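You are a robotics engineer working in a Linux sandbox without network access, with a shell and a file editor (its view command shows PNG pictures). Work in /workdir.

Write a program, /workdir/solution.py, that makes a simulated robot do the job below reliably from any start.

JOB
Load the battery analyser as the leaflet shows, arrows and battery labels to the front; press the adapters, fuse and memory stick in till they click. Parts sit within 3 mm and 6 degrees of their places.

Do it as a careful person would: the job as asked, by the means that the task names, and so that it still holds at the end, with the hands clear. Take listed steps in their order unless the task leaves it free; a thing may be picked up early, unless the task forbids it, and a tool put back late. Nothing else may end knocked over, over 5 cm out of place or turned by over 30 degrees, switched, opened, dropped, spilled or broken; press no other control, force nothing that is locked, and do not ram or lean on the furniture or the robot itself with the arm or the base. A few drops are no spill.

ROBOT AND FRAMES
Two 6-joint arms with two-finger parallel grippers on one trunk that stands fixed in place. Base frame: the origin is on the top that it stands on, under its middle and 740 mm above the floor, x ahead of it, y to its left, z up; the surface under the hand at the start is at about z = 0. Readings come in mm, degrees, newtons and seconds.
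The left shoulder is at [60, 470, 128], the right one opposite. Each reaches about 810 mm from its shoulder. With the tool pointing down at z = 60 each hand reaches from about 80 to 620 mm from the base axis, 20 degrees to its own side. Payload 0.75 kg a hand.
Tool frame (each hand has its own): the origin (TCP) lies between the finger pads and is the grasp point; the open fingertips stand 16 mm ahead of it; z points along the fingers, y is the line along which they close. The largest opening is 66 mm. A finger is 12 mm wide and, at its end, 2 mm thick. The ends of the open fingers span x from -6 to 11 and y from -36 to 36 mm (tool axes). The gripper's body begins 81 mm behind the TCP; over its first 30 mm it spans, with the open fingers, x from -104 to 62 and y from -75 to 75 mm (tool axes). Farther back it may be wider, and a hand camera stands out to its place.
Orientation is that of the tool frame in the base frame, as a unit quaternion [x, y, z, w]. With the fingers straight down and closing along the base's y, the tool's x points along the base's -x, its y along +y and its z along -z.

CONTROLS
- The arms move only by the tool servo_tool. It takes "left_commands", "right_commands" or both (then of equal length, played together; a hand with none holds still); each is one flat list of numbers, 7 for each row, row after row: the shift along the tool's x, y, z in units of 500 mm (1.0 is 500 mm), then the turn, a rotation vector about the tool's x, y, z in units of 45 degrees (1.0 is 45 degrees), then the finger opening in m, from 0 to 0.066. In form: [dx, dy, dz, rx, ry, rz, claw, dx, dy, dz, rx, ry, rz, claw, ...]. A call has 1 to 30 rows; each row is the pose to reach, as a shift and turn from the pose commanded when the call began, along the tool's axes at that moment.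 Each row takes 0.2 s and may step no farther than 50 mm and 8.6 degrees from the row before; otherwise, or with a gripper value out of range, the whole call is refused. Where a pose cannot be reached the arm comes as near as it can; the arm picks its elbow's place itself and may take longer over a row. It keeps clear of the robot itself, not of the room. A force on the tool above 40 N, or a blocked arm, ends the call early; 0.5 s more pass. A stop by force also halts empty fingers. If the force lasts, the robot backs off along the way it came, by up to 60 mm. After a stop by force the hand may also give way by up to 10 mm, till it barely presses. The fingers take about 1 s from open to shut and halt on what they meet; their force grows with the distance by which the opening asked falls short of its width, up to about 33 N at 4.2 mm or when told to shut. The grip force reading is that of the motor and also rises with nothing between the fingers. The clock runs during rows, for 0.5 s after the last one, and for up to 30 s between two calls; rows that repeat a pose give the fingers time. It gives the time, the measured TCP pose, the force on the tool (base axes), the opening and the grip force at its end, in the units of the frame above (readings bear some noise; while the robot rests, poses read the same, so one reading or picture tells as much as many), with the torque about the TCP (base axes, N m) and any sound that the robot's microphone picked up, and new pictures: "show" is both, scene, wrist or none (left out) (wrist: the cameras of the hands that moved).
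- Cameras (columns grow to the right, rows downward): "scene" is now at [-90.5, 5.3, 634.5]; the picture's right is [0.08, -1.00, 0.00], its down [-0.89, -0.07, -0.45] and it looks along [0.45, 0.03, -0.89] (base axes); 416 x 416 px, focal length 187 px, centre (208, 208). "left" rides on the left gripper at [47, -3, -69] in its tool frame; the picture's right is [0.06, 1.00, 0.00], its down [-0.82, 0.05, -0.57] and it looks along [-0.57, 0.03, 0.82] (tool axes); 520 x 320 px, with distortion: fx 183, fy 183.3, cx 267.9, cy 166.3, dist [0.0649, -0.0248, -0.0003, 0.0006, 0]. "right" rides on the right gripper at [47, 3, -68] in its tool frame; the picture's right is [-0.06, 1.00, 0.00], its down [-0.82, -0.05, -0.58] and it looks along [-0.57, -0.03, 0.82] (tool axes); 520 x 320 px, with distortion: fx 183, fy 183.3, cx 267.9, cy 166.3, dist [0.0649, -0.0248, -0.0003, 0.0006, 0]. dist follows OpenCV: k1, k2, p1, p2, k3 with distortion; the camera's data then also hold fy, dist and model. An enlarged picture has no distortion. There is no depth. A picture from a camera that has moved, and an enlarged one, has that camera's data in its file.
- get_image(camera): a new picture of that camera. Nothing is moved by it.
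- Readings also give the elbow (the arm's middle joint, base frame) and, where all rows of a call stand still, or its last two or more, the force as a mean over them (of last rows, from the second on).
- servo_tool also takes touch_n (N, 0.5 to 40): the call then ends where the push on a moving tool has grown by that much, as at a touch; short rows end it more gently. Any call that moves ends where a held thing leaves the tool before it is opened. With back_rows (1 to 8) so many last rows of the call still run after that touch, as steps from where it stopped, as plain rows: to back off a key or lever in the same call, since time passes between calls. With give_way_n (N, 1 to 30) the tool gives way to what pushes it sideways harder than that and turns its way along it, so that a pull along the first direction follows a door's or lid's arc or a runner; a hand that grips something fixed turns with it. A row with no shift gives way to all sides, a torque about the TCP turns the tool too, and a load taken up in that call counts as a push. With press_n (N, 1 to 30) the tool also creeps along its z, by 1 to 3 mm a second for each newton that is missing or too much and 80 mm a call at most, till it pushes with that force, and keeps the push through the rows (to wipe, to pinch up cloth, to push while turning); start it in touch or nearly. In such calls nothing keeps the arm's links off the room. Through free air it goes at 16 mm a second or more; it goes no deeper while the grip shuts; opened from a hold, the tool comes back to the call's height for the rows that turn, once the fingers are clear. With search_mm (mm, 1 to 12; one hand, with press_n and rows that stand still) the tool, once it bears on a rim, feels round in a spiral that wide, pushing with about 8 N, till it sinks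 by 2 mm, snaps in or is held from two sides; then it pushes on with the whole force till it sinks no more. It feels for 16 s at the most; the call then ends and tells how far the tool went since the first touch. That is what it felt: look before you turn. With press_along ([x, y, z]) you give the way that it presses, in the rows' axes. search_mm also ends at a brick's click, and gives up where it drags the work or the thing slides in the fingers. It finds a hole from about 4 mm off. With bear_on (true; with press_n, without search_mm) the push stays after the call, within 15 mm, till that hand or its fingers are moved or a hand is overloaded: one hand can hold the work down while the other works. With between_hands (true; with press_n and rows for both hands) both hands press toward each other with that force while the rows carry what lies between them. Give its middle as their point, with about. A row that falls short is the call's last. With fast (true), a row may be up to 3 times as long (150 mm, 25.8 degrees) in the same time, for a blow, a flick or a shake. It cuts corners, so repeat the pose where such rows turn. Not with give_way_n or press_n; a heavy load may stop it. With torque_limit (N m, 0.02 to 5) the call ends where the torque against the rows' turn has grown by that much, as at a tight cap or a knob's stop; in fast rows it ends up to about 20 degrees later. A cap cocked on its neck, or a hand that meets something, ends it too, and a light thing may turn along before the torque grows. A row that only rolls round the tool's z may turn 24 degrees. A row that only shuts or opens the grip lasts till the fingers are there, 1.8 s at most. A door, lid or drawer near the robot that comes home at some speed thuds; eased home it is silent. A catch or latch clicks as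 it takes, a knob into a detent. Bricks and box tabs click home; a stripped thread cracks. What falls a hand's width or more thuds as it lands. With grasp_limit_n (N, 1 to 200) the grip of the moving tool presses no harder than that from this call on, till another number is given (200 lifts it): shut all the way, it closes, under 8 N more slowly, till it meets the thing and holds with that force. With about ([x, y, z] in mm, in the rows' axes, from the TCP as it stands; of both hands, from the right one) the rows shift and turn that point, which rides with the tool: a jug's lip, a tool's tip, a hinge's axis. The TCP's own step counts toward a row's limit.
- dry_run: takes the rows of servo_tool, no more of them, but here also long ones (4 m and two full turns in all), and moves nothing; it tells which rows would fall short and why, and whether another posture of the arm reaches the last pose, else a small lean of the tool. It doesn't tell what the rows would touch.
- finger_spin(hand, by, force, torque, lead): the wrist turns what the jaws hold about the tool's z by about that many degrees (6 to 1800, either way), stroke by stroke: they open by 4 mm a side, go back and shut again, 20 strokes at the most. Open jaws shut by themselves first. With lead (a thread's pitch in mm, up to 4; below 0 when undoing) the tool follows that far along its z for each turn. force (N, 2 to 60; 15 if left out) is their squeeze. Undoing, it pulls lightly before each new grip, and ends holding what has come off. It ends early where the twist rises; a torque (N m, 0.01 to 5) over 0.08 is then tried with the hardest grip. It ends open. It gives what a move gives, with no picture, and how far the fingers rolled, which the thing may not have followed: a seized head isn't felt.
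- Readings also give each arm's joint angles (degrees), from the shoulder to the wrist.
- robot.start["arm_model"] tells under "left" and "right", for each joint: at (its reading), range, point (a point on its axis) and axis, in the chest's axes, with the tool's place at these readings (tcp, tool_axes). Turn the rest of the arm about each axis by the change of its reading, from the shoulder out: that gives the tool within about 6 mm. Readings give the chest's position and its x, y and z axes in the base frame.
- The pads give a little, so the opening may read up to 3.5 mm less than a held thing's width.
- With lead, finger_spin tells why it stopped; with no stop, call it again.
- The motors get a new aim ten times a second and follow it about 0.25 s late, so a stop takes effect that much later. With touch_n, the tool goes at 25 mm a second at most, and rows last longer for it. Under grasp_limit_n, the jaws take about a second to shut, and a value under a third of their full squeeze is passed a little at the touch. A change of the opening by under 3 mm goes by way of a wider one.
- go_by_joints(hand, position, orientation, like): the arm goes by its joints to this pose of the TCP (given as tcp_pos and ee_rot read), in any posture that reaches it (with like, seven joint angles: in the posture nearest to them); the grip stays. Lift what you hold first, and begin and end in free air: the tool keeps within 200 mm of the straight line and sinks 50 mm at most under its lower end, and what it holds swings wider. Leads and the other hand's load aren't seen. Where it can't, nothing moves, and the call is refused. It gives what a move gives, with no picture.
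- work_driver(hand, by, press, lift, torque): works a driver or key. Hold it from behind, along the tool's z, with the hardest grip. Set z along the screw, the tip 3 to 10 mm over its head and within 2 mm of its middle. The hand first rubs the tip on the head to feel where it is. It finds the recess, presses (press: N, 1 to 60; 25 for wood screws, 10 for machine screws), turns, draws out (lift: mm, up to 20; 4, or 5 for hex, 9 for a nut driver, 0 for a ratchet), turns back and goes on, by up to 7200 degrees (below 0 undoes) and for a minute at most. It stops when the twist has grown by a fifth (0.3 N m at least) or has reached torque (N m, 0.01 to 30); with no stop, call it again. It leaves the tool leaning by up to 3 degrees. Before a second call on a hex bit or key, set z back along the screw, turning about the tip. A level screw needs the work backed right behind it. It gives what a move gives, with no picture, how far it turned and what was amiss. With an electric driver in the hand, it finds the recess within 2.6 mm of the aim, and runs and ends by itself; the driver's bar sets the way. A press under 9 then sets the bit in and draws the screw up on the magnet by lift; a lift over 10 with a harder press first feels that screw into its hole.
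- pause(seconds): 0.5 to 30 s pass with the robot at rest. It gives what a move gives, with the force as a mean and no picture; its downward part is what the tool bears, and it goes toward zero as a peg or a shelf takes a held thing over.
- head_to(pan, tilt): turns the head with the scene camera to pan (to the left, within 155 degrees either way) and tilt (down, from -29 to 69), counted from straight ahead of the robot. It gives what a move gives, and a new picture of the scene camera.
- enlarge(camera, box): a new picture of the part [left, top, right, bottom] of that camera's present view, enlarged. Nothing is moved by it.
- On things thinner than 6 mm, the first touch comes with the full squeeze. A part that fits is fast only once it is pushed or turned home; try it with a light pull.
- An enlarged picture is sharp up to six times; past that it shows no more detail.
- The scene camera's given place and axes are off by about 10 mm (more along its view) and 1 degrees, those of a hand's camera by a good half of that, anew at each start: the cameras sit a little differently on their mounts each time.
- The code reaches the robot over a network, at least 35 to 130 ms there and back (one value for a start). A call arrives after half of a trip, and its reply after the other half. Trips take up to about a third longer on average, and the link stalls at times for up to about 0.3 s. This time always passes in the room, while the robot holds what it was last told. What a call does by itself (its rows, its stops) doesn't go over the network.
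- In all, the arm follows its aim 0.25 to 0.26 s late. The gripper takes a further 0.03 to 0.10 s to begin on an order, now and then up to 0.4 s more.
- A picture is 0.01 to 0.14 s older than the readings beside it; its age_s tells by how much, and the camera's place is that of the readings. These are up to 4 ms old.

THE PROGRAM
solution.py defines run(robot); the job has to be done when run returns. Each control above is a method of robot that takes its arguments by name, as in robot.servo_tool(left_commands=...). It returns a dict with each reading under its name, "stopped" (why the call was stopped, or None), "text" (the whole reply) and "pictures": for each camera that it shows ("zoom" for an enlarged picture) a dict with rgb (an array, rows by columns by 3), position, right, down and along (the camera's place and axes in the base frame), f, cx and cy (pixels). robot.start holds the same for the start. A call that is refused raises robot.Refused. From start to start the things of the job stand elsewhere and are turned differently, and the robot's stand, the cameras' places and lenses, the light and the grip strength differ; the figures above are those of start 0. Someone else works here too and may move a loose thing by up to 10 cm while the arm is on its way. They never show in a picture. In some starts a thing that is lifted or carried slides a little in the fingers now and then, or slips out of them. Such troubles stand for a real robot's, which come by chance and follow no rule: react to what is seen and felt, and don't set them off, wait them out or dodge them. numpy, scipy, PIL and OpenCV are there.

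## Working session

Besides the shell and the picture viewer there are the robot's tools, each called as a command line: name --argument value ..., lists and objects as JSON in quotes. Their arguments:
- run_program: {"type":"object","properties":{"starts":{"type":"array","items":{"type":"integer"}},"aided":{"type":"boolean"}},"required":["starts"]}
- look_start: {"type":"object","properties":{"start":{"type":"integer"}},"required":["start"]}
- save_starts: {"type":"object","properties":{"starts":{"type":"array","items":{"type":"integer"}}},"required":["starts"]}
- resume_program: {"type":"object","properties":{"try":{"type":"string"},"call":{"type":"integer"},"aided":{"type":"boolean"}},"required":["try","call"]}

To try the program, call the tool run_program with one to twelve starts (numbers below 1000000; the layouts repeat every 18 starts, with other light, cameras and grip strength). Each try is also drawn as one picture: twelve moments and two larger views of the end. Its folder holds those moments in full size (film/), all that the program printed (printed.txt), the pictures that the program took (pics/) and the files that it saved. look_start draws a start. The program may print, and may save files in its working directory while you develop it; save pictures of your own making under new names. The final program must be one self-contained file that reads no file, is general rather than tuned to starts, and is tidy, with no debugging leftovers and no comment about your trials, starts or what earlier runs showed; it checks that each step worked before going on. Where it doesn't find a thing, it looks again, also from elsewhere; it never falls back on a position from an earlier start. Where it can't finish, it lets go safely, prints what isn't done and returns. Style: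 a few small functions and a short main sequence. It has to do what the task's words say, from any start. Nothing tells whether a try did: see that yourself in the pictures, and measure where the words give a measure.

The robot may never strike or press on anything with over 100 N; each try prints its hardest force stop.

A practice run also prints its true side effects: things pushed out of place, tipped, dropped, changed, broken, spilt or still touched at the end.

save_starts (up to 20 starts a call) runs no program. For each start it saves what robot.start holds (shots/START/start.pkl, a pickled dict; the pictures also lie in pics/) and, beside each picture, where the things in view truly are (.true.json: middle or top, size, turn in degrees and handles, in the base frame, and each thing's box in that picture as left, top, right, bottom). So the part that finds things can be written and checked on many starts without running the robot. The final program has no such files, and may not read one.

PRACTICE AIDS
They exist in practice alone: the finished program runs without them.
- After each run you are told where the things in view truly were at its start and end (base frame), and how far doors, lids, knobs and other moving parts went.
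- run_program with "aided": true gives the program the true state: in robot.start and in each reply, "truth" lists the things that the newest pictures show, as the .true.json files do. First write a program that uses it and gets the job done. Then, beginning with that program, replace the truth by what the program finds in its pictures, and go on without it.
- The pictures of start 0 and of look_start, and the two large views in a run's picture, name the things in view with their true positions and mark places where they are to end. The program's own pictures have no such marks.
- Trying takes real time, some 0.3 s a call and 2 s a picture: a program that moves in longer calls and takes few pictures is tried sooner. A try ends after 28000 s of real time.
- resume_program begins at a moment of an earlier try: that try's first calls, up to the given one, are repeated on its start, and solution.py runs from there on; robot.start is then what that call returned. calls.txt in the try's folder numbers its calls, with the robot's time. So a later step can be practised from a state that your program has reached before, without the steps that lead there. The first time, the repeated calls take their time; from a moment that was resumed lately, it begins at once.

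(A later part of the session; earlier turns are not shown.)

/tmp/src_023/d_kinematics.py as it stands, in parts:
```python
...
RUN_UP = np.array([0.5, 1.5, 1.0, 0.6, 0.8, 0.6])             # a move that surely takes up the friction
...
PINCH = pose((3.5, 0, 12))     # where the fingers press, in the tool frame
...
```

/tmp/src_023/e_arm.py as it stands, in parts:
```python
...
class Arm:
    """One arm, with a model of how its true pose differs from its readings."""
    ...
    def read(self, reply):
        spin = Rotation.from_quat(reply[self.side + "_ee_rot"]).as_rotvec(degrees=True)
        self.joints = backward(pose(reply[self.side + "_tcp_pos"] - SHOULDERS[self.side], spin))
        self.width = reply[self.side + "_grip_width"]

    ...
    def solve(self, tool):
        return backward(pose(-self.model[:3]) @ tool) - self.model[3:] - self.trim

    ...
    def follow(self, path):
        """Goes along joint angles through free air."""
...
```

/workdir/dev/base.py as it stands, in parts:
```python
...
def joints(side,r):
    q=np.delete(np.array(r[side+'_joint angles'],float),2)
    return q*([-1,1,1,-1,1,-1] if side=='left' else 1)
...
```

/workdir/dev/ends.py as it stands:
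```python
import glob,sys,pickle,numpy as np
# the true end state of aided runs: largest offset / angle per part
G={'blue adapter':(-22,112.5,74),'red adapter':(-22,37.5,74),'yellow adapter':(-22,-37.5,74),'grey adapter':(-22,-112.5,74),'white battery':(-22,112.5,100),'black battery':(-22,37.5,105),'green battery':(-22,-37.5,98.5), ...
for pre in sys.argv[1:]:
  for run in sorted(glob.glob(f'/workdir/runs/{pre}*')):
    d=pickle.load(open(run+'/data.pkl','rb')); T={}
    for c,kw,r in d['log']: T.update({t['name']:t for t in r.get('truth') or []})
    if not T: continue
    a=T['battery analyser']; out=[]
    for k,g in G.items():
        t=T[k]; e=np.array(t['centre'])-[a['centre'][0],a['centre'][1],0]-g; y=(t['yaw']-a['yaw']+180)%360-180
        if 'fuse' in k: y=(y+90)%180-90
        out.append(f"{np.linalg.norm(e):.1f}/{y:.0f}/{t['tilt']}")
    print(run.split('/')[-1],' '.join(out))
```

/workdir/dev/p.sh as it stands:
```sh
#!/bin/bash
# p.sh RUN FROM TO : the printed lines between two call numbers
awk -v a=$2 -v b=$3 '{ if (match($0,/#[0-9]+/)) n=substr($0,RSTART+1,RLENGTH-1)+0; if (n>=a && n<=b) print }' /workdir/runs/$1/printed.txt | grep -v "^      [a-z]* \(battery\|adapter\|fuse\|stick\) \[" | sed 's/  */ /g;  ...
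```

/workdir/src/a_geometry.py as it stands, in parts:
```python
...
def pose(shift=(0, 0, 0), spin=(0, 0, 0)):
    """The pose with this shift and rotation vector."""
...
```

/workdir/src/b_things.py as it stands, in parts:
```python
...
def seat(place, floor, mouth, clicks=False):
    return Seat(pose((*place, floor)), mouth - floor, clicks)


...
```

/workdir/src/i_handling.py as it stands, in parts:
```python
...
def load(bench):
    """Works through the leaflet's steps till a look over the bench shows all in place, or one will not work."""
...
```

```bash
cd /workdir && cat dev/t13.py; python3 dev/t13.py 029_start65 365 425 "red adapter" right | cut -c1-170; python3 dev/t13.py 029_start65 400 425 "black battery" right | cut -c1-170
```

```text
exec(open('/workdir/dev/show.py').read().split("if __name__")[0])
d=load_run(sys.argv[1]); lo,hi=map(int,sys.argv[2:4]); name=sys.argv[4]; side=sys.argv[5] if len(sys.argv)>5 else 'left'
for n,(c,kw,r) in enumerate(d['log'],1):
    if lo<=n<=hi and c=='servo_tool':
        t=[t for t in r.get('truth') or [] if name in t['name']]
        print(n,r.get('time_s'),'w',r[side+'_grip_width'],'ff',r[side+'_finger_force'],'F',r[side+'_force'],'tcp',r[side+'_tcp_pos'],[(x['centre'],x['yaw'],x['tilt']) for x in t])
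369 598.3 w 4.7 ff 33.1 F [3.2, 8.7, 14.4] tcp [240.8, 97.5, 157.3] [([245.0, 88.0, 74.0], -90.0, 0)]
370 615.2 w 4.7 ff 33.1 F [-1.0, -7.9, 6.0] tcp [239.6, 95.8, 150.7] [([245.0, 90.0, 77.0], -90.0, 6)]
371 616.8 w 4.7 ff 32.6 F [-3.4, -10.8, 4.7] tcp [239.4, 95.4, 150.7] [([245.0, 90.0, 77.0], -90.0, 6)]
376 621.1 w 4.7 ff 32.7 F [-3.7, -9.8, -7.2] tcp [238.7, 92.7, 182.1] [([245.0, 90.0, 77.0], -90.0, 6)]
377 626.7 w 4.7 ff 32.8 F [10.6, 6.0, 4.2] tcp [383.5, -285.7, 261.7] [([245.0, 90.0, 77.0], -90.0, 6)]
378 628.9 w 4.7 ff 33.1 F [9.7, 2.3, 4.9] tcp [337.4, -404.5, 282.1] [([245.0, 90.0, 77.0], -90.0, 6)]
388 638.6 w 4.7 ff 33.1 F [-9.8, -16.3, -7.3] tcp [333.3, -3.6, 225.1] [([245.0, 90.0, 77.0], -90.0, 6)]
389 640.8 w 4.7 ff 32.9 F [2.3, 4.5, 3.9] tcp [241.3, 97.0, 178.4] [([245.0, 90.0, 77.0], -90.0, 6)]
390 642.5 w 4.7 ff 33.2 F [11.2, 27.6, 5.8] tcp [243.0, 91.3, 170.8] [([245.0, 90.0, 77.0], -90.0, 6)]
391 644.3 w 4.7 ff 32.5 F [7.3, 23.6, 4.7] tcp [239.3, 92.5, 173.1] [([245.0, 90.0, 77.0], -90.0, 6)]
396 647.5 w 4.7 ff 33.3 F [1.4, 4.5, 5.3] tcp [240.5, 93.8, 163.4] [([245.0, 90.0, 77.0], -90.0, 6)]
397 649.2 w 4.7 ff 33.1 F [9.8, 29.3, 5.0] tcp [241.1, 95.3, 156.4] [([245.0, 89.0, 77.0], -90.0, 4)]
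398 650.8 w 4.7 ff 33.0 F [-1.8, -0.7, -5.9] tcp [241.3, 94.2, 158.5] [([245.0, 89.0, 77.0], -90.0, 4)]
399 652.5 w 4.7 ff 33.2 F [3.5, 12.5, -1.5] tcp [239.8, 93.2, 157.3] [([245.0, 89.0, 77.0], -90.0, 2)]
400 654.1 w 4.7 ff 32.7 F [9.6, 29.5, 6.7] tcp [240.6, 94.5, 159.7] [([245.0, 89.0, 77.0], -90.0, 1)]
405 659.0 w 4.7 ff 33.5 F [6.6, 19.8, 10.5] tcp [241.5, 94.3, 142.6] [([245.0, 89.0, 76.0], -90.0, 3)]
406 660.7 w 4.7 ff 32.9 F [7.2, 20.0, 9.5] tcp [241.5, 94.3, 142.5] [([246.0, 89.0, 76.0], -90.0, 3)]
411 663.7 w 19.6 ff 0.0 F [5.4, 17.6, 5.5] tcp [242.0, 95.5, 140.3] [([246.0, 89.0, 76.0], -90.0, 3)]
412 665.8 w 19.6 ff 0.1 F [-7.4, -20.3, -8.2] tcp [241.6, 87.4, 176.8] [([246.0, 89.0, 76.0], -90.0, 3)]
425 677.4 w 47.4 ff 0.1 F [8.2, 8.2, 1.7] tcp [289.2, -237.9, 131.0] [([246.0, 89.0, 76.0], -90.0, 3)]
400 654.1 w 4.7 ff 32.7 F [9.6, 29.5, 6.7] tcp [240.6, 94.5, 159.7] [([245.0, 89.0, 126.0], -89.0, 1)]
405 659.0 w 4.7 ff 33.5 F [6.6, 19.8, 10.5] tcp [241.5, 94.3, 142.6] [([246.0, 89.0, 108.0], -89.0, 1)]
406 660.7 w 4.7 ff 32.9 F [7.2, 20.0, 9.5] tcp [241.5, 94.3, 142.5] [([246.0, 89.0, 108.0], -89.0, 1)]
411 663.7 w 19.6 ff 0.0 F [5.4, 17.6, 5.5] tcp [242.0, 95.5, 140.3] [([246.0, 90.0, 107.0], -90.0, 3)]
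412 665.8 w 19.6 ff 0.1 F [-7.4, -20.3, -8.2] tcp [241.6, 87.4, 176.8] [([246.0, 90.0, 107.0], -90.0, 3)]
425 677.4 w 47.4 ff 0.1 F [8.2, 8.2, 1.7] tcp [289.2, -237.9, 131.0] [([246.0, 90.0, 107.0], -90.0, 3)]
```

```bash
cd /workdir && cat dev/sinks.py; python3 dev/sinks.py 029 | cut -c1-260; python3 dev/ends.py 029 | cut -c1-220
```

```text
import re,sys,glob,numpy as np
H={'adapter':74,'fuse':74,'stick':86,'white':100,'black':105,'green':98.5,'orange':102.5}
for f in sorted(sum((glob.glob(f'/workdir/runs/{a}*/printed.txt') for a in sys.argv[1:]),[])):
    out=[];
    for l in open(f):
        if 'PLAN' in l:
            name=' '.join(l.split('PLAN ')[1].split()[:2]); seat=np.array(l.split('-> [')[1].split(']')[0].split(),float)
        m=re.search(r"#(\d+) \w+ \{'press_n': (\d+)(, 'search)?",l)
        if m: cur=m.group(2)+('s' if m.group(3) else ''); n=m.group(1); snap='*' if 'snap' in l or 'heard' in l else ''
        if l.strip().startswith('part at'):
            p=np.array(l.split('[')[1].split(']')[0].split(),float); k=name.split()[1] if 'battery' not in name else name.split()[0]
            if cur=='5': out.append(f'\n  {name[:3]}.{name.split()[1][:3]}#{n}')
            t=re.search(r'tilt (\d+)',l)
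            if cur!='1': out.append(f"{cur}{snap}:{p[2]-(H[k]-(60 if k in('adapter','fuse','stick') else 72)+seat[2]):.1f}/{np.hypot(*(p[:2]-seat[:2])):.1f}"+(f"/t{t.group(1)}" if t else ''))
    print(f.split('/')[-2],' '.join(out).replace('\n ',' |'))
029_start54  | blu.ada#72 5:5.6/0.2/t0 10*:1.0/0.2/t1  | red.ada#109 5:5.2/0.3/t0 10*:0.4/0.4/t0  | yel.ada#159 5:5.4/0.5/t1 10*:1.2/0.4/t2  | gre.ada#198 5:4.8/0.5/t0 10*:0.1/0.4/t1  | whi.bat#243 5:-1.5/2.1/t1  | bla.bat#288 5:-1.1/1.2/t1  | gre.bat#326 5:-1
029_start55  | blu.ada#108 5:5.6/0.5/t0 10:3.7/0.4/t0 14*:-0.4/0.3/t0  | red.ada#152 5:5.6/0.7/t1 10:3.6/0.5/t1 14*:0.0/0.7/t1  | yel.ada#206 5:4.9/0.1/t0 10:2.9/0.2/t0 14*:-0.3/0.2/t0  | gre.ada#275 5:5.7/0.4/t0 10*:0.2/0.1/t0  | whi.bat#339 5:13.7/1.6/t2 9s:
029_start56  | blu.ada#109 5:5.3/0.9/t1 10:3.8/0.6/t1 14*:-0.3/0.7/t0  | red.ada#145 5:5.5/0.1/t0 10*:0.9/0.4/t1  | yel.ada#182 5:5.0/0.3/t1 10*:0.4/0.2/t1  | gre.ada#228 5:5.0/0.2/t1 10*:0.7/0.2/t2  | whi.bat#277 5:-1.5/2.2/t1  | bla.bat#317 5:-0.8/1.3/t2  | 
029_start58  | blu.ada#74 5:5.4/0.6/t0 10:3.6/0.7/t0 14*:-0.2/0.6/t0  | red.ada#109 5:5.8/0.4/t1 10*:0.2/0.5/t1  | yel.ada#144 5:5.1/0.5/t0 10:1.8/0.4/t0 14*:0.5/0.5/t0  | gre.ada#180 5:3.9/0.9/t0 10*:-0.2/0.8/t1  | whi.bat#242 5:-1.0/1.1/t1  | bla.bat#301 5:1
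029_start61  | blu.ada#69 5:5.6/0.8/t1 10:3.6/0.9/t1 14*:-0.3/1.0/t0  | red.ada#102 5:5.2/0.1/t0 10:3.2/0.2/t0 14*:-0.2/0.1/t0  | yel.ada#148 5:5.0/0.1/t0 10*:0.4/0.3/t0  | gre.ada#184 5:5.4/0.7/t0 10*:-0.1/0.5/t0  | whi.bat#221 5:-1.7/1.2/t0  | bla.bat#280 5:
029_start63  | blu.ada#71 5:5.9/0.4/t0 10:2.2/0.2/t0 14*:0.1/0.2/t0  | red.ada#118 5:4.3/0.3/t1 10*:0.4/0.3/t1  | yel.ada#154 5:4.7/0.2/t1 10*:0.2/0.5/t1  | gre.ada#189 5:5.3/0.4/t0 10*:-0.1/0.6/t0  | whi.bat#265 5:13.2/2.5/t1 9s:-1.7/2.3/t1  | bla.bat#316 5:-
029_start65  | blu.ada#67 5:5.6/0.6/t0 10:3.2/0.6/t1 14*:-0.4/0.5/t0  | red.ada#105 5:5.6/0.5/t0 10:2.8/0.7/t0 14*:-0.3/0.4/t0  | yel.ada#175 5:5.3/0.2/t1 10*:0.1/0.2/t1  | gre.ada#225 5:4.9/0.2/t1 10*:0.2/0.6/t1  | whi.bat#276 5:12.8/2.4/t1 9s:-1.4/2.1/t1  | 
029_start67  | blu.ada#78 5:5.3/0.5/t0 10*:-0.3/0.5/t0  | red.ada#119 5:5.5/0.2/t0 10*:0.7/0.3/t0  | yel.ada#194 5:5.3/0.6/t0 10*:0.0/0.5/t0  | gre.ada#243 5:5.0/0.7/t0 10*:0.4/0.8/t0  | whi.bat#289 5:-1.3/0.8/t1  | bla.bat#339 5:-1.9/1.2/t1  | gre.bat#376 5:-
029_start68  | blu.ada#69 5:5.4/0.4/t0 10:3.1/0.5/t0 14*:-0.3/0.4/t0  | red.ada#105 5:5.4/0.2/t0 10*:0.5/0.3/t0  | yel.ada#137 5:5.1/0.4/t0 10*:0.1/0.2/t0  | gre.ada#177 5:4.2/0.4/t0 10*:-0.4/0.4/t0  | whi.bat#211 5:-1.5/1.3/t2  | bla.bat#246 5:-0.5/0.7/t1  | 
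029_start69  | blu.ada#100 5:13.7/0.6/t1 9s:7.9/3.5/t1  | blu.ada#146 5:6.4/0.5/t2 10*:1.5/0.7/t1  | red.ada#187 5:5.1/0.9/t0 10*:1.0/1.0/t0  | yel.ada#223 5:5.4/0.6/t0 10:3.8/0.8/t1 14*:-0.3/0.4/t0  | gre.ada#262 5:4.9/1.2/t1 10*:0.0/1.0/t0  | whi.bat#306 5:-
029_start70  | blu.ada#71 5:5.7/0.6/t0 10:3.5/0.4/t0 14*:-0.5/0.4/t0  | red.ada#107 5:5.5/0.3/t0 10:2.7/0.3/t0 14*:0.2/0.3/t0  | yel.ada#142 5:5.8/0.4/t0 10*:0.6/0.3/t0  | gre.ada#176 5:4.3/0.4/t0 10*:0.0/0.4/t0  | whi.bat#222 5:12.3/1.0/t1 9s:-1.5/1.8/t0  | b
029_start71  | blu.ada#68 5:6.5/0.4/t0 10:4.0/0.3/t0 14*:-0.1/0.3/t0  | red.ada#106 5:6.0/0.3/t0 10:4.0/0.3/t0 14*:0.1/0.5/t0  | yel.ada#151 5:5.7/0.5/t0 10*:0.1/0.4/t0  | gre.ada#186 5:4.5/0.4/t0 10*:0.1/0.1/t0  | whi.bat#272 5:7.8/0.2/t1 9s:-1.8/1.8/t2  | bl
029_start54 0.5/0/1 0.5/0/0 0.5/0/0 0.5/0/0 1.1/0/1 0.5/0/0 0.7/0/0 0.7/0/0 0.0/0/1 0.0/-1/1
029_start55 0.5/0/0 0.5/0/0 0.5/0/0 0.5/0/0 0.5/0/0 0.5/0/0 1.2/0/0 0.7/0/0 1.0/-1/1 1.4/0/1
029_start56 0.5/0/0 0.5/0/0 0.5/0/0 0.5/0/0 1.1/0/0 0.5/0/0 0.7/0/0 0.7/0/0 1.0/0/1 0.0/1/2
029_start58 0.5/0/0 0.5/0/0 0.5/0/0 0.5/0/0 0.5/0/0 0.5/0/0 0.7/0/0 0.7/0/0 0.0/-1/1 0.0/-1/0
029_start61 0.5/0/0 0.5/0/0 0.5/0/0 0.5/0/0 0.5/0/0 1.1/0/0 0.7/0/0 0.7/0/0 0.0/0/0 1.0/0/1
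029_start63 0.5/0/0 0.5/0/0 0.5/0/0 0.5/0/0 1.1/0/0 1.1/0/0 0.7/0/0 1.2/0/0 1.0/0/1 1.4/0/3
029_start65 0.5/0/0 2.3/0/3 0.5/0/0 1.1/0/0 1.1/0/0 2.7/0/3 0.7/0/0 0.7/0/0 1.0/-1/1 1.0/0/1
029_start67 0.5/0/0 0.5/0/0 0.5/0/0 0.5/0/0 0.5/0/0 0.5/0/0 0.7/0/0 0.7/0/0 0.0/1/0 1.4/0/1
029_start68 0.5/0/0 0.5/0/0 0.5/0/0 0.5/0/0 0.5/0/0 0.5/0/0 0.7/0/0 0.7/0/0 1.4/0/1 0.0/0/0
029_start69 0.5/0/1 0.5/0/0 0.5/0/0 0.5/0/0 0.5/0/1 0.5/0/0 0.7/0/0 0.7/0/0 0.0/1/1 1.0/0/1
029_start70 0.5/0/0 0.5/0/0 0.5/0/0 0.5/1/0 0.5/0/0 0.5/0/0 0.7/0/0 0.7/0/0 0.0/0/1 0.0/0/0
029_start71 1.1/0/2 0.5/0/0 0.5/0/0 0.5/0/0 1.5/0/2 0.5/0/0 0.7/0/0 0.7/0/0 0.0/-1/1 0.0/0/1
```

```bash
cd /workdir && ls runs | tr '\n' ' '; cat > dev/rock.py <<'E'
import pickle,sys,glob,numpy as np,re
np.set_printoptions(precision=1,suppress=True,linewidth=220)
AD={'white':'blue','black':'red','green':'yellow','orange':'grey'}
rows=[]
for f in sorted(sum((glob.glob(f'/workdir/runs/{a}*/') for a in sys.argv[1:]),[])):
    try: d=pickle.load(open(f+'data.pkl','rb'))
    except Exception: continue
    log=d['log']; plans=[(int(m.group(1)),m.group(2),m.group(3),m.group(4),m.group(5)) for m in re.finditer(r'#(\d+) t=\d+ PLAN (\w+) (\w+) (\w+) w ([\d.]+)',open(f+'printed.txt').read())]
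    def truth(n,name):
        for k in range(n-1,-1,-1):
            t=[t for t in log[k][2].get('truth') or [] if t['name']==name]
            if t: return t[0]
    for n,(c,kw,r) in enumerate(log,1):
        if c=='servo_tool' and kw.get('press_n')==5:
            p=[p for p in plans if p[0]<=n][-1]
            if p[2]!='battery': continue
            side=p[3]; m=n; s=''
            while True:
                c2,kw2,r2=log[m-1]
                if c2=='servo_tool':
                    if 'press_n' not in kw2 and r2[side+'_grip_width']>float(p[4])+5: break
                    if 'press_n' not in kw2 and m>n+9: break
                    if 'press_n' in kw2:
                        a=truth(m,AD[p[1]]+' adapter'); b=truth(m,p[1]+' battery')
                        if not a or not b: break
                        s+=f" {kw2['press_n']}{'s' if 'search_mm' in kw2 else ''}: b{np.array(b['centre'])-a['centre']}t{b['tilt']} a{a['centre'][2]:.0f}t{a['tilt']} F{np.array(r2[side+'_force']).round()}"
                m+=1
                if m>len(log): break
            a=truth(min(m+3,len(log)),AD[p[1]]+' adapter')
            if a: rows.append((f.split('/')[-2],n,p[1],side,p[4],s,a['centre'][2],a['tilt']))
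print(len(rows),'insertions; search in',sum('9s' in r[5] for r in rows))
for r in rows:
    if '9s' in r[5] or r[7]>=2 or r[6]>74: print(*r[:5],re.sub(r'\. ?|  +',' ',r[5]).replace('[ ','[').replace(' ]',']'),'END',r[6],r[7])
E
python3 dev/rock.py 02 | cut -c1-230
```

```text
002_start1 003_start2 004_start0 004_start1 004_start1000 004_start13 004_start14 004_start16 004_start17 004_start18 004_start3 004_start4 004_start5 004_start8 005_start3 006_start10 006_start5 007_start10 007_start4 008_start10 009_start10 009_start3 010_start10 011_start0 011_start1 011_start2 011_start3 011_start4 011_start5 011_start6 011_start7 011_start8 012_start13 013_start10 014_start10 015_start0 015_start13 015_start17 015_start2 015_start5 015_start8 016_start10 017_start0 017_start17 017_start2 018_start14 018_start15 018_start16 018_start17 018_start2 018_start4 019_start2 020_start1 020_start13 020_start14 020_start15 020_start17 020_start4 021_start4 022_start15 023_start0 023_start1 023_start13 023_start14 023_start17 023_start2 024_start1 025_start37 025_start39 025_start41 025_start42 025_start43 025_start44 025_start45 025_start46 025_start47 025_start48 025_start52 027_start47 028_start37 028_start43 029_start54 029_start55 029_start56 029_start58 029_start61 029_start63 029_start65 029_start67 029_start68 029_start69 029_start70 029_start71 130 insertions; search in 31
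021_start4 471 orange right 5.7  5: b[1  0 37]t1 a74t0 F[0 1 6] 9s: b[-1  0 28]t3 a74t0 F[6 -0 11] 1: b[-2 -1 29]t4 a74t1 F[6 -0  3] END 75.0 2
023_start0 422 black right 5.5  5: b[1  0 44]t2 a74t0 F[4 10  9] 9s: b[1  1 31]t2 a74t1 F[1 2 3] 1: b[1  0 31]t1 a74t1 F[3 6 5] END 74.0 1
023_start0 510 orange right 5.6  5: b[1  0 43]t1 a74t0 F[1 -1 15] 9s: b[1  0 28]t1 a74t0 F[0 1 3] 1: b[1  0 28]t1 a74t0 F[0 0 6] END 74.0 0
023_start1 211 white right 5.7  5: b[1  1 40]t1 a74t0 F[4  7 12] 9s: b[1  1 26]t1 a74t0 F[-3 -4 -0] 1: b[1  1 26]t1 a74t0 F[3 6 8] END 74.0 0
023_start1 258 black right 6.1  5: b[0  1 45]t0 a74t0 F[6 14 10] 9s: b[0  0 31]t1 a74t1 F[1 4 3] 1: b[0  0 31]t1 a74t1 F[4 9 8] END 74.0 1
023_start1 304 green right 33.8  5: b[1  1 36]t1 a74t0 F[5 10  4] 9s: b[0  0 24]t1 a74t0 F[6 12 17] 1: b[0 -1 25]t0 a74t0 F[-4 -9 -3] END 74.0 0
023_start17 221 white right 5.7  5: b[1  0 40]t1 a74t0 F[0 -2 11] 9s: b[0  0 26]t0 a74t0 F[1 3 2] 1: b[0  0 26]t0 a74t0 F[2 4 5] END 74.0 0
023_start17 360 orange right 5.7  5: b[1  1 42]t0 a74t0 F[1 -1 14] 9s: b[1  1 29]t1 a74t0 F[1 1 4] 1: b[1  1 29]t1 a74t0 F[2 2 8] END 74.0 0
023_start2 411 white right 5.6  5: b[1  0 40]t2 a74t0 F[1 -1  9] 9s: b[1  0 26]t1 a74t0 F[-6 -6 -2] 1: b[1  1 26]t1 a74t0 F[1 1 5] END 74.0 0
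024_start1 300 white right 5.7  5: b[0  1 40]t2 a74t0 F[4  9 10] 9s: b[1  1 26]t1 a74t0 F[-2 -5  0] 1: b[1  1 26]t1 a74t0 F[4 7 9] END 74.0 0
024_start1 388 green right 33.8  5: b[1  1 33]t1 a74t0 F[3 6 6] 9s: b[0 -1 25]t1 a74t0 F[1 -2  6] 1: b[0 -1 25]t1 a74t0 F[-0 -4  4] END 74.0 0
025_start41 377 green right 5.8  5: b[1 -1 35]t2 a74t0 F[0 1 4] 9s: b[1  0 24]t1 a74t0 F[-0  0 14] 1: b[1  0 24]t1 a74t0 F[-5 -4  2] END 74.0 0
025_start44 255 black right 5.6  5: b[0  0 45]t1 a74t0 F[8 13 10] 9s: b[0  1 31]t0 a74t0 F[-2 -4 -0] 1: b[0  1 31]t0 a74t0 F[6 11 10] END 74.0 0
025_start44 294 green right 5.3  5: b[1  0 35]t1 a74t0 F[0 2 5] 9s: b[0  1 24]t2 a75t1 F[0 -4  8] 1: b[0  0 24]t2 a75t1 F[-1 -7  3] END 75.0 1
025_start46 226 white right 5.8  5: b[1  0 40]t1 a74t0 F[3  4 10] 9s: b[0  1 26]t0 a74t0 F[-1 -1  2] 1: b[1  1 26]t0 a74t0 F[5 8 7] END 74.0 0
025_start46 284 black right 5.4  5: b[1  0 39]t1 a74t0 F[0 1 5] 9s: b[0  0 31]t1 a74t0 F[-2 -7  7] 1: b[0  0 31]t1 a74t0 F[-3 -8  4] END 74.0 0
025_start47 267 white right 5.8  5: b[1  1 41]t1 a74t0 F[2 3 8] 9s: b[1  1 26]t1 a74t0 F[-2 -6 -0] 1: b[1  1 26]t1 a74t0 F[2 4 7] END 74.0 0
025_start48 233 white right 5.5  5: b[1  0 40]t1 a74t0 F[4  7 13] 9s: b[1  0 26]t0 a74t0 F[3 6 3] 1: b[1  0 26]t0 a74t0 F[4 8 6] END 74.0 0
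025_start48 313 green right 5.9  5: b[2  1 39]t1 a74t0 F[1  3 12] 9s: b[1  0 24]t1 a74t0 F[-1 -0  0] 1: b[1  0 24]t1 a74t0 F[-0  1  5] END 74.0 0
025_start52 501 orange right 5.8  5: b[1  1 42]t1 a74t0 F[0 -2 14] 9s: b[0  1 29]t1 a74t0 F[1 1 3] 1: b[1  1 29]t1 a74t0 F[2 2 7] END 74.0 0
028_start37 308 white right 6.0  5: b[1  1 41]t1 a74t0 F[3 6 9] 9s: b[1  1 26]t0 a74t0 F[-1 -5  0] 1: b[1  1 26]t1 a74t0 F[4  8 10] END 74.0 0
028_start37 360 black right 5.9  5: b[0  0 44]t1 a75t2 F[6 14 10] 9s: b[0  1 31]t3 a75t1 F[2 3 3] 1: b[0  1 31]t3 a75t1 F[6 12  8] END 75.0 1
029_start55 339 white right 5.6  5: b[1  1 40]t2 a74t0 F[3  5 10] 9s: b[1  1 26]t1 a74t0 F[-3 -6  1] 1: b[1  1 26]t2 a74t0 F[3 9 8] END 74.0 0
029_start55 402 black right 5.8  5: b[1  2 46]t1 a74t0 F[2  3 12] 9s: b[1  1 31]t1 a74t0 F[0 1 3] 1: b[1  1 31]t1 a74t0 F[2 5 7] END 74.0 0
029_start55 461 green right 33.9  5: b[1  0 38]t1 a74t0 F[5 10  9] 9s: b[1  0 24]t1 a74t0 F[1  3 16] 1: b[1  0 24]t1 a74t0 F[-4 -10  4] END 74.0 0
029_start61 280 black right 5.7  5: b[0  0 41]t0 a74t0 F[1 1 5] 9s: b[-1 -1 31]t2 a74t0 F[3 2 7] 1: b[-1 -1 31]t3 a74t0 F[-0 -2  2] END 74.0 0
029_start63 265 white right 5.4  5: b[2  1 40]t1 a74t0 F[3  4 14] 9s: b[1  1 26]t1 a74t0 F[-2 -6  0] 1: b[1  1 26]t1 a74t0 F[6 9 9] END 74.0 0
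029_start65 276 white right 5.3  5: b[1  1 40]t1 a74t0 F[2  4 11] 9s: b[0  1 26]t1 a74t0 F[-2 -6  0] 1: b[0  1 26]t1 a74t0 F[3 5 8] END 74.0 0
029_start65 369 black right 5.7  5: b[1  7 47]t1 a74t0 F[3  9 14] 9s: b[0  9 40]t16 a77t6 F[-1 -8  6] 1: b[0  9 40]t16 a77t6 F[-3 -11  5] END 77.0 6
029_start65 405 black right 5.7  5: b[1  0 32]t1 a76t3 F[7 20 10] 1: b[0  0 32]t1 a76t3 F[7 20 10] END 76.0 3
029_start70 222 white right 5.5  5: b[0  0 40]t1 a74t0 F[1 3 9] 9s: b[0  1 26]t0 a74t0 F[0 3 4] 1: b[0  1 26]t0 a74t0 F[2 5 5] END 74.0 0
029_start71 272 white right 5.8  5: b[0 -1 34]t1 a74t0 F[1 2 5] 9s: b[-1 -1 26]t2 a74t0 F[4  4 11] 1: b[-1 -1 26]t2 a74t0 F[4 6 4] END 75.0 2
```

```bash
cd /workdir && python3 dev/t13.py 029_start71 270 300 "blue adapter" right | cut -c1-170; python3 dev/t13.py 029_start71 270 300 "white battery" right | cut -c1-170; dev/p.sh 029_start71 240 300 200; python3 dev/t13.py 021_start4 468 490 "grey adapter" right | cut -c1-170
```

```text
272 401.1 w 4.8 ff 25.2 F [0.9, 1.7, 5.1] tcp [196.3, 100.4, 138.6] [([195.0, 113.0, 74.0], -90.0, 0)]
273 418.9 w 4.8 ff 24.8 F [4.0, 4.1, 10.6] tcp [194.9, 100.1, 128.4] [([195.0, 113.0, 74.0], -90.0, 0)]
274 420.4 w 4.8 ff 24.9 F [3.9, 5.9, 4.0] tcp [194.5, 99.7, 128.6] [([195.0, 113.0, 74.0], -90.0, 0)]
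279 423.1 w 20.0 ff 1.1 F [3.1, 3.4, 3.4] tcp [187.5, 95.8, 119.7] [([195.0, 113.0, 74.0], -90.0, 0)]
280 425.1 w 19.8 ff 0.1 F [5.1, 13.9, -0.8] tcp [179.3, 68.5, 151.2] [([195.0, 113.0, 75.0], -90.0, 2)]
281 426.2 w 19.8 ff 0.1 F [0.3, 1.5, -6.5] tcp [185.7, 68.9, 155.9] [([195.0, 113.0, 75.0], -90.0, 2)]
272 401.1 w 4.8 ff 25.2 F [0.9, 1.7, 5.1] tcp [196.3, 100.4, 138.6] [([195.0, 112.0, 108.0], -89.0, 1)]
273 418.9 w 4.8 ff 24.8 F [4.0, 4.1, 10.6] tcp [194.9, 100.1, 128.4] [([194.0, 112.0, 100.0], -90.0, 2)]
274 420.4 w 4.8 ff 24.9 F [3.9, 5.9, 4.0] tcp [194.5, 99.7, 128.6] [([194.0, 112.0, 100.0], -90.0, 2)]
279 423.1 w 20.0 ff 1.1 F [3.1, 3.4, 3.4] tcp [187.5, 95.8, 119.7] [([194.0, 112.0, 100.0], -90.0, 3)]
280 425.1 w 19.8 ff 0.1 F [5.1, 13.9, -0.8] tcp [179.3, 68.5, 151.2] [([194.0, 112.0, 101.0], -90.0, 2)]
281 426.2 w 19.8 ff 0.1 F [0.3, 1.5, -6.5] tcp [185.7, 68.9, 155.9] [([194.0, 112.0, 101.0], -90.0, 2)]
 #246 in_hand a0.78 .77/108 b.75/108 [-23.8 110.7 121.8 -0.2 0.5 -0.1] true [-24. 110. 122. 1.] tilt 1 w 4.7
 settle x6 [2.2 1.3 2.4]
 #256 in_hand a0.78 .73/110 b.73/110 [-19.9 113.9 122.8 0.1 0.1 -0.2] true [-20. 113. 123. 1.] tilt 1 w 4.7
 settle x6 [-0.1 1.7 0.5]
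 #266 in_hand a0.73 .75/109 b.75/109 [-22.6 113.7 120.5 0.4 -0.3 -0.1] true [-22. 113. 121. 1.] tilt 2 w 4.7
 settle x1 [-0.6 -0.1 -0.9]
 #271 in_hand a0.75 .76/108 b.73/107 [-22.5 112.4 119. 0.1 -0.2 0.2] true [-22. 112. 119. 1.] tilt 1 w 4.7
 #272 right {'press_n': 5} F [0.9, 1.7, 5.1] w 4.8 []
 part at [-21.8 112.6 107.8 -0. -0. 0. ] true [-22. 111. 108. 1.] tilt 1
 #273 right {'press_n': 9, 'search_mm': 3} F [4.0, 4.1, 10.6] w 4.8 ['the right tool went since the first touch: [-1.8, -0.9, -1.6]']
 part at [-23.4 113.7 98.2 2.4 -0.9 -0.6] true [-23. 111. 100. 0.] tilt 2
 #274 right {'press_n': 1} F [3.9, 5.9, 4.0] w 4.8 []
 part at [-23.8 113.2 98.4 2.2 -0.9 -0.7] true [-23. 111. 100. 0.] tilt 2
 #278 in_hand a0.79 .73/73 b.81/71 [-23.3 113.2 98.5 2.7 -1. -0.3] true [-23. 111. 100. 0.] tilt 2 w 4.8
 #283 look_at a0.85 .86/40 [-23.4 112.3 99.9 0.2 -2.1 -0.8] true [-23. 111. 101. 0.] tilt 2
471 613.6 w 4.7 ff 22.1 F [0.3, 0.9, 5.5] tcp [196.7, -111.4, 142.3] [([195.0, -112.0, 74.0], -90.0, 0)]
472 631.2 w 4.9 ff 22.2 F [5.8, -0.2, 11.1] tcp [192.7, -112.5, 132.4] [([195.0, -112.0, 74.0], -90.0, 0)]
473 632.8 w 5.0 ff 21.8 F [5.7, -0.3, 2.7] tcp [191.5, -112.7, 132.7] [([195.0, -112.0, 74.0], -90.0, 1)]
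478 636.7 w 20.2 ff 0.0 F [2.5, 4.6, 1.5] tcp [193.1, -113.0, 132.8] [([195.0, -112.0, 74.0], -90.0, 1)]
479 638.7 w 20.2 ff 0.1 F [-0.5, 0.1, -7.4] tcp [179.9, -126.3, 170.1] [([195.0, -112.0, 75.0], -90.0, 2)]
480 639.9 w 20.2 ff 0.1 F [-0.9, 0.7, -5.8] tcp [192.0, -125.5, 176.3] [([195.0, -112.0, 75.0], -90.0, 2)]
```

```bash
cd /workdir && cat > dev/jump.py <<'E'
import pickle,sys,glob,numpy as np,re
np.set_printoptions(precision=1,suppress=True,linewidth=220)
rows=[]
for f in sorted(sum((glob.glob(f'/workdir/runs/{a}*/') for a in sys.argv[1:]),[])):
    try: d=pickle.load(open(f+'data.pkl','rb'))
    except Exception: continue
    log=d['log']; plans=[(int(m.group(1)),m.group(2),m.group(3),m.group(4),m.group(5)) for m in re.finditer(r'#(\d+) t=\d+ PLAN (\w+) (\w+) (\w+) w ([\d.]+)',open(f+'printed.txt').read())]
    last={}; seq=''
    for n,(c,kw,r) in enumerate(log,1):
        if c!='servo_tool': continue
        side='left' if 'left_commands' in kw else 'right'
        if 'press_n' in kw: seq+=f"{kw['press_n']}{'s' if 'search_mm' in kw else ''}{'' if 'search_mm' not in kw else '(%.0f)'%(r['time_s']-last[side]['time_s'])} "
        else:
            if seq and r[side+'_grip_width']>last[side][side+'_grip_width']+4:
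                p=[p for p in plans if p[0]<=n][-1]
                rows.append((f.split('/')[-2],n,p[1],p[2],side,seq,np.array(r[side+'_tcp_pos'])-last[side][side+'_tcp_pos']))
            seq=''
        last[side]=r
J=np.array([r[-1] for r in rows]); L=np.hypot(J[:,0],J[:,1]); S=np.array(['s' in r[5] for r in rows])
for tag,m in (('search',S),('plain',~S)): print(tag,m.sum(),'lateral pct',np.percentile(L[m],[50,75,90,97,100]),'z',np.percentile(J[m,2],[0,3,10,50,90,100]))
for r,l in zip(rows,L):
    if l>3.5: print(*r)
E
python3 dev/jump.py 025 027 028 029 | cut -c1-230
```

```text
search 20 lateral pct [0.7 2.1 7.4 7.8 8. ] z [-9.5 -9.2 -7.1 -0.5 -0.1  0.2]
plain 211 lateral pct [0.5 1.2 1.8 2.3 3.6] z [-6.9 -4.6 -3.3 -0.7  0.1  0.4]
025_start41 384 green battery right 5 9s(18) 1  [ 4.1 -3.  -3.8]
025_start44 301 green battery right 5 9s(18) 1  [-7.5  0.9 -3.4]
025_start45 246 grey adapter left 5 20 1  [ 3.4  1.3 -2.6]
025_start46 291 black battery right 5 9s(18) 1  [-7.2  1.6 -9.5]
029_start61 287 black battery right 5 9s(18) 1  [-6.2 -0.3 -6.9]
029_start71 279 white battery right 5 9s(18) 1  [-7.  -3.9 -8.9]
```

```bash
cd /workdir && cp solution.py /tmp/solution_029.py && cp -r src /tmp/src_029 && cat src/a_geometry.py src/b_things.py src/c_vision.py src/d_kinematics.py src/e_arm.py > solution.py && cat >> solution.py <<'E'

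def run(robot):
    np.set_printoptions(precision=2, suppress=True, linewidth=200)
    robot.start["pictures"] = robot.get_image(camera="right")["pictures"]
    arm = Arm(robot, "right"); arm.opening = 0.0
    goal = arm.joints.copy(); target = arm.tool; onward = -Z
    turning = arm.solve(pose(10 * onward) @ target) - goal
    run_up = np.where(turning < 0, RUN_UP, -RUN_UP)
    print(goal, turning)
    for name, shares, clip in [("now", (1, 1, .5, 0), .12), ("half", (1, 1, .5, 0), 9), ("slow", (1, 1, .8, .6, .4, .2, 0), .12),
                               ("hold", (1, 1, 1, 1, .5, 0), .12), ("slowhalf", (1, 1, .8, .6, .4, .2, 0), 9),
                               ("ease", (.5, 1, 1, 1, .6, .3, .12, .04, 0), 9), ("small", (.5, .5, .25, 0), 9), ("quick", (1, 1, 0), 9)]:
        scatter, errs = 0, []
        for _ in range(16):
            arm.follow([goal + scatter + share * run_up for share in shares])
            errs.append(((arm.tool - target) @ PINCH)[:3, 3])
            scatter = np.clip((arm.joints - goal) / 2, -clip, clip)
        errs = np.array(errs)[1:]; lat = np.hypot(errs[:, 0], errs[:, 1])
        print(name, 'rms', np.sqrt((errs ** 2).mean(0)), 'ok', (lat < .6).sum(), 'y', errs[:, 1].round(1).tolist())
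E
grep -n "^31[3-7]" runs/029_start65/calls.txt | cut -c1-120
```

```text
313:313 532.8 s servo_tool
314:314 533.0 s get_image
315:315 533.6 s enlarge
316:316 533.8 s get_image
317:317 534.0 s enlarge
```

resume_program --try "029_start65" --call 313

```text
start 65: the program ran to its end; ended at 781 s after 129 calls; force stops 0; side effects: ba cell black is still touched; picture: runs/030_start65/film.png
truly, at the start (base frame, mm): white battery middle [267.0, -184.0, 36.0], turned -90.0 degrees; black battery middle [192.0, -269.0, 41.0], turned -90.0 degrees; green battery middle [267.0, -269.0, 35.0], turned -90.0 degrees; orange battery middle [192.0, -184.0, 39.0], turned -90.0 degrees; blue adapter middle [142.0, 208.0, 21.0], turned -36.0 degrees; red adapter middle [379.0, 413.0, 22.0], turned 7.0 degrees; yellow adapter middle [392.0, 337.0, 21.0], turned -140.0 degrees; grey adapter middle [210.0, 379.0, 22.0], turned 151.0 degrees; memory stick middle [342.0, -184.0, 34.0], turned -90.0 degrees; blade fuse middle [312.0, -377.0, 14.0], turned -59.0 degrees; battery analyser middle [267.0, 51.0, 40.0], turned -90.0 degrees; analyser leaflet middle [507.0, 36.0, 133.0], turned -91.0 degrees; analyser board middle [267.0, 51.0, 12.0], turned -90.0 degrees
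truly, at the end (base frame, mm): white battery middle [245.0, 164.0, 100.0], turned -90.0 degrees; black battery middle [245.0, 90.0, 143.0], turned -90.0 degrees; green battery middle [267.0, -269.0, 35.0], turned -90.0 degrees; orange battery middle [192.0, -184.0, 39.0], turned -90.0 degrees; blue adapter middle [245.0, 164.0, 74.0], turned -90.0 degrees; red adapter middle [245.0, 88.0, 74.0], turned -90.0 degrees; yellow adapter middle [245.0, 13.0, 74.0], turned -90.0 degrees; grey adapter middle [245.0, -61.0, 74.0], turned -90.0 degrees; memory stick middle [342.0, -184.0, 34.0], turned -90.0 degrees; battery analyser middle [267.0, 51.0, 40.0], turned -90.0 degrees; analyser board middle [267.0, 51.0, 12.0], turned -90.0 degrees; analyser leaflet middle [507.0, 36.0, 133.0], turned -91.0 degrees
[ 69.57  30.53  59.85   8.59  64.08 -22.44] [ 0.    0.06  1.82  0.14 -1.85 -0.32]
now rms [1.52 0.94 2.18] ok 3 y [0.4, -1.0, -1.0, 0.3, 0.6, 1.7, -0.2, 0.1, -1.4, 0.5, 0.2, -0.0, -0.1, 2.4, 0.1]
half rms [1.24 1.41 1.59] ok 2 y [-1.7, 0.0, -1.2, -1.9, 0.8, 1.4, 0.6, 0.2, -1.6, -2.0, 2.1, 1.1, -1.3, 1.6, -1.5]
slow rms [0.82 0.48 2.44] ok 5 y [-0.1, 0.1, 0.5, 0.3, 0.6, 0.5, -0.9, -0.3, -0.7, -0.1, 0.7, -0.1, -0.5, 0.4, 0.5]
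hold rms [1.32 1.2  1.72] ok 1 y [-0.5, -0.9, 0.0, 0.5, -0.6, 0.6, -2.2, -1.5, 3.0, 0.7, 0.3, -0.6, 0.9, -1.1, -0.6]
slowhalf rms [1.02 0.91 1.07] ok 3 y [0.3, 0.0, 0.0, 0.3, 0.7, -0.0, 0.4, 0.5, 1.0, 0.8, -2.8, -0.5, 0.8, 0.4, -0.8]
ease rms [0.64 0.98 1.57] ok 3 y [0.6, -0.3, 0.8, 0.3, -1.5, 0.6, 0.9, -0.6, -0.9, 0.3, -1.1, -0.7, 2.1, 1.4, -0.7]
small rms [1.02 1.08 1.74] ok 0 y [-0.7, -0.2, 2.1, 1.0, -1.0, -2.1, 0.8, -0.9, 0.7, -1.0, 0.2, -0.2, 0.1, 1.6, -0.3]
quick rms [1.34 1.37 1.98] ok 0 y [1.7, -1.7, 0.9, 0.5, -1.6, -1.8, -0.8, -0.5, 0.8, 2.0, 2.1, 0.9, -1.4, -1.5, 0.7]
```

```bash
cd /workdir && cat > dev/lastlook.py <<'E'
import re,sys,glob,numpy as np
np.set_printoptions(precision=1,suppress=True,linewidth=220)
H={'white':28,'black':33,'green':26.5,'orange':30.5}
out=[]
for f in sorted(sum((glob.glob(f'/workdir/runs/{a}*/printed.txt') for a in sys.argv[1:]),[])):
    L=open(f).read().split('\n'); prev=None
    for i,l in enumerate(L):
        if 'PLAN' in l:
            name=l.split('PLAN ')[1].split()[:2]; seat=np.array(l.split('-> [')[1].split(']')[0].split(),float)
        if "'press_n': 1}" in l and name[1]=='battery' and 'in_hand' in L[i+2] and seat[2]>60:
            k=np.array(L[i+1].split('[')[1].split(']')[0].split(),float); p=np.array(L[i+2].split('[')[1].split(']')[0].split(),float)
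            t=np.array(L[i+2].split('[')[2].split(']')[0].split(),float) if 'true' in L[i+2] else np.zeros(4)
            z0=seat[2]+H[name[0]]
            out.append((k[2]-z0,p[2]-z0,t[2]-z0,np.hypot(*(p[:2]-seat[:2])),np.linalg.norm(p[3:5])))
            if out[-1][1]>1.2 or out[-1][0]>1: print(f.split('/')[-2],L[i+2][:120],np.array(out[-1]))
out=np.array(out); print(len(out))
for j,n in enumerate(['kin z','seen z','true z','lateral','tilt']): print(n,np.percentile(out[:,j],[0,5,25,50,75,95,100]))
E
python3 dev/lastlook.py 02; python3 dev/sinks.py 025 029 | tr '|' '\n' | grep -E "mem|fus" | sed 's/#[0-9]*//' | awk '{print $1,$2,$3}' | sort | tr '\n' ';'
```

```text
025_start41  #289 in_hand a0.82 .76/58 b.74/57 [-21.4 112.3 102.1  -0.5   0.4   0.7] true [-21. 111. 103.   1.] tilt 1 w 4.7 [1.6 2.1 3.  0.6 0.6]
028_start37  #417 in_hand a0.76 .82/135 b.81/135 [-21.5 -37.5 101.2   0.9  -0.2   0.2] true [-21. -37. 102.   0.] tilt 1 w 32.6 [2.7 2.7 3.5 0.5 0.9]
029_start58  #306 in_hand a0.74 .68/227 b.72/216 [-22.2  37.6 105.9   0.6  -0.2   0.2] true [-22.  37. 105.   0.] tilt 1 w 48.8 [1.5 0.9 0.  0.2 0.6]
029_start65  #375 in_hand a0.72 .29/116 b.69/117 [-22.   47.1 115.7  14.8  -0.9  -2.6] true [-22.  48. 117.  -1.] tilt 16 w 4.7 [ 8.4 10.7 12.   9.6 14.8]
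029_start65  #410 in_hand a0.73 .59/69 b.59/72 [-21.4  37.6 108.6   0.5   0.7   0.3] true [-21.  38. 108.   1.] tilt 1 w 4.7 [3.6 3.6 3.  0.6 0.9]
029_start69  #383 in_hand a0.76 .70/212 b.70/213 [-22.3  37.1 106.4   0.9  -0.1  -0. ] true [-22.  37. 105.   0.] tilt 1 w 48.9 [1.3 1.4 0.  0.5 0.9]
029_start71  #482 in_hand a0.77 .88/107 b.88/107 [ -22.  -112.2  105.8   -0.1   -0.     0.2] true [ -22. -113.  106.    0.] tilt 0 w [2.9 3.3 3.5 0.3 0.1]
130
kin z [-6.7 -1.9 -1.4 -1.  -0.5  1.   8.4]
seen z [-6.7 -1.7 -1.2 -0.9 -0.5  0.7 10.7]
true z [-0.5 -0.5 -0.5  0.   0.   1.3 12. ]
lateral [0.1 0.2 0.6 0.8 1.2 2.2 9.6]
tilt [ 0.   0.2  0.4  0.7  1.2  2.6 14.8]
bla.fus 5:3.8/0.4/t2 20*:-3.8/1.9/t2;bla.fus 5:4.2/0.3/t1 20*:-1.8/0.7/t1;bla.fus 5:4.2/0.6/t2 10:2.9/0.4/t2;bla.fus 5:4.5/0.0/t1 10*:0.6/0.1/t1;bla.fus 5:4.6/0.4/t1 20*:-1.8/0.7/t1;bla.fus 5:4.7/0.5/t1 10:3.1/0.7/t1;bla.fus 5:4.8/1.1/t1 20*:-1.1/0.6/t1;bla.fus 5:4.9/0.6/t1 20*:-1.9/0.9/t1;bla.fus 5:4.9/0.7/t2 10:2.9/0.7/t2;bla.fus 5:5.0/0.1/t1 10:3.2/0.2/t1;bla.fus 5:5.0/0.2/t1 10:3.4/0.3/t1;bla.fus 5:5.2/0.4/t1 10:3.0/0.7/t1;bla.fus 5:5.2/0.4/t1 10:3.2/0.5/t1;bla.fus 5:5.3/0.5/t1 20*:-1.0/0.1/t1;bla.fus 5:5.4/0.2/t0 20*:-0.6/0.4/t0;bla.fus 5:5.4/0.2/t1 20*:-1.0/0.2/t1;bla.fus 5:5.5/0.3/t1 20*:-1.6/0.5/t2;bla.fus 5:5.5/0.4/t1 10:3.6/0.6/t1;bla.fus 5:5.8/0.8/t1 10:3.3/0.5/t1;bla.fus 5:6.4/1.1/t1 10:4.8/1.0/t1;bla.fus 5:6.6/0.9/t4 9s:-1.1/0.3/t1;bla.fus 5:6.6/1.0/t3 10:4.7/0.7/t3;mem.sti 5:2.7/1.0/t0 10*:-1.2/0.5/t0;mem.sti 5:3.0/0.4/t0 20*:-2.6/2.1/t2;mem.sti 5:3.1/0.5/t0 10*:-2.5/0.2/t1;mem.sti 5:3.1/0.7/t1 20*:-3.1/2.7/t3;mem.sti 5:3.1/1.4/t3 10*:-2.0/1.4/t3;mem.sti 5:3.3/0.4/t1 10*:-1.7/0.5/t1;mem.sti 5:3.3/1.1/t2 10*:-0.9/1.1/t2;mem.sti 5:3.4/0.5/t0 20*:-2.1/1.6/t1;mem.sti 5:3.6/0.7/t2 20*:-2.1/1.6/t3;mem.sti 5:3.7/0.4/t1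 10*:-1.6/0.1/t1;mem.sti 5:3.7/0.9/t2 20*:-2.7/4.9/t7;mem.sti 5:3.8/0.2/t1 10*:-1.7/0.1/t1;mem.sti 5:4.0/0.5/t1 10*:-1.7/0.9/t2;mem.sti 5:4.3/0.4/t1 10*:-0.9/0.7/t1;mem.sti 5:4.5/0.1/t0 20*:-1.3/1.7/t1;mem.sti 5:4.6/0.2/t1 20*:-1.7/3.7/t4;mem.sti 5:4.6/0.6/t0 10*:-1.1/0.4/t0;mem.sti 5:4.8/0.3/t0 10*:-0.9/0.4/t1;mem.sti 5:5.3/0.2/t0 20*:-0.6/2.1/t2;mem.sti 5:5.5/0.3/t0 10*:-0.2/0.6/t1;mem.sti 5:5.7/0.4/t1 20*:-1.0/3.3/t3;
```

```bash
cd /workdir && python3 - <<'E'
import re,sys,glob,numpy as np
np.set_printoptions(precision=1,suppress=True,linewidth=220)
H={'white':28,'black':33,'green':26.5,'orange':30.5,'blade':14,'memory':26}
for f in sorted(glob.glob('/workdir/runs/02*/printed.txt')+glob.glob('/workdir/runs/01[5-9]*/printed.txt')):
    L=open(f).read().split('\n')
    for i,l in enumerate(L):
        if 'PLAN' in l:
            name=l.split('PLAN ')[1].split()[:2]; seat=np.array(l.split('-> [')[1].split(']')[0].split(),float)
        if "'press_n': 1}" in l and 'in_hand' in L[i+2] and seat[2]<20:
            k=np.array(L[i+1].split('[')[1].split(']')[0].split(),float); p=np.array(L[i+2].split('[')[1].split(']')[0].split(),float)
            z0=seat[2]+H[name[0]]
            print(f.split('/')[-2],name[0],np.array([k[2]-z0,p[2]-z0]),L[i+2][:130], 'S' if 'search' in L[i-2] else '')
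E
```

```text
021_start4 blade [1.1 1. ]  #549 in_hand a0.32 .61/30 b.61/30 [  74.7 -319.8   23.     2.    -0.1 -179.3] true [  76. -321.   22.    1.] tilt 1 w 28.1 
023_start1 blade [3.8 4. ]  #528 in_hand a0.66 .78/43 b.78/49 [  75.4 -319.8   26.    -0.5    0.3 -179.7] true [  89. -317.   27.  180.] tilt 1 w 7.9 
023_start1 blade [-1.1 -0.5]  #602 in_hand a0.81 .84/31 b.80/42 [  75.1 -319.9   21.5    0.3    0.1    0. ] true [  89. -317.   22.   -1.] tilt 1 w 7.8 
023_start1 blade [7.  7.3]  #796 in_hand a0.67 .83/56 b.87/52 [  74.2 -321.    29.3    0.5    0.5    0.3] true [  88. -319.   30.    0.] tilt 1 w 27.9 S
029_start58 blade [-1.4 -1. ]  #478 in_hand a0.00 .59/19 b.59/19 [  75.1 -320.4   21.     0.1   -1.5    0.1] true [  75. -321.   22.    0.] tilt 2 w 27.6 S
```

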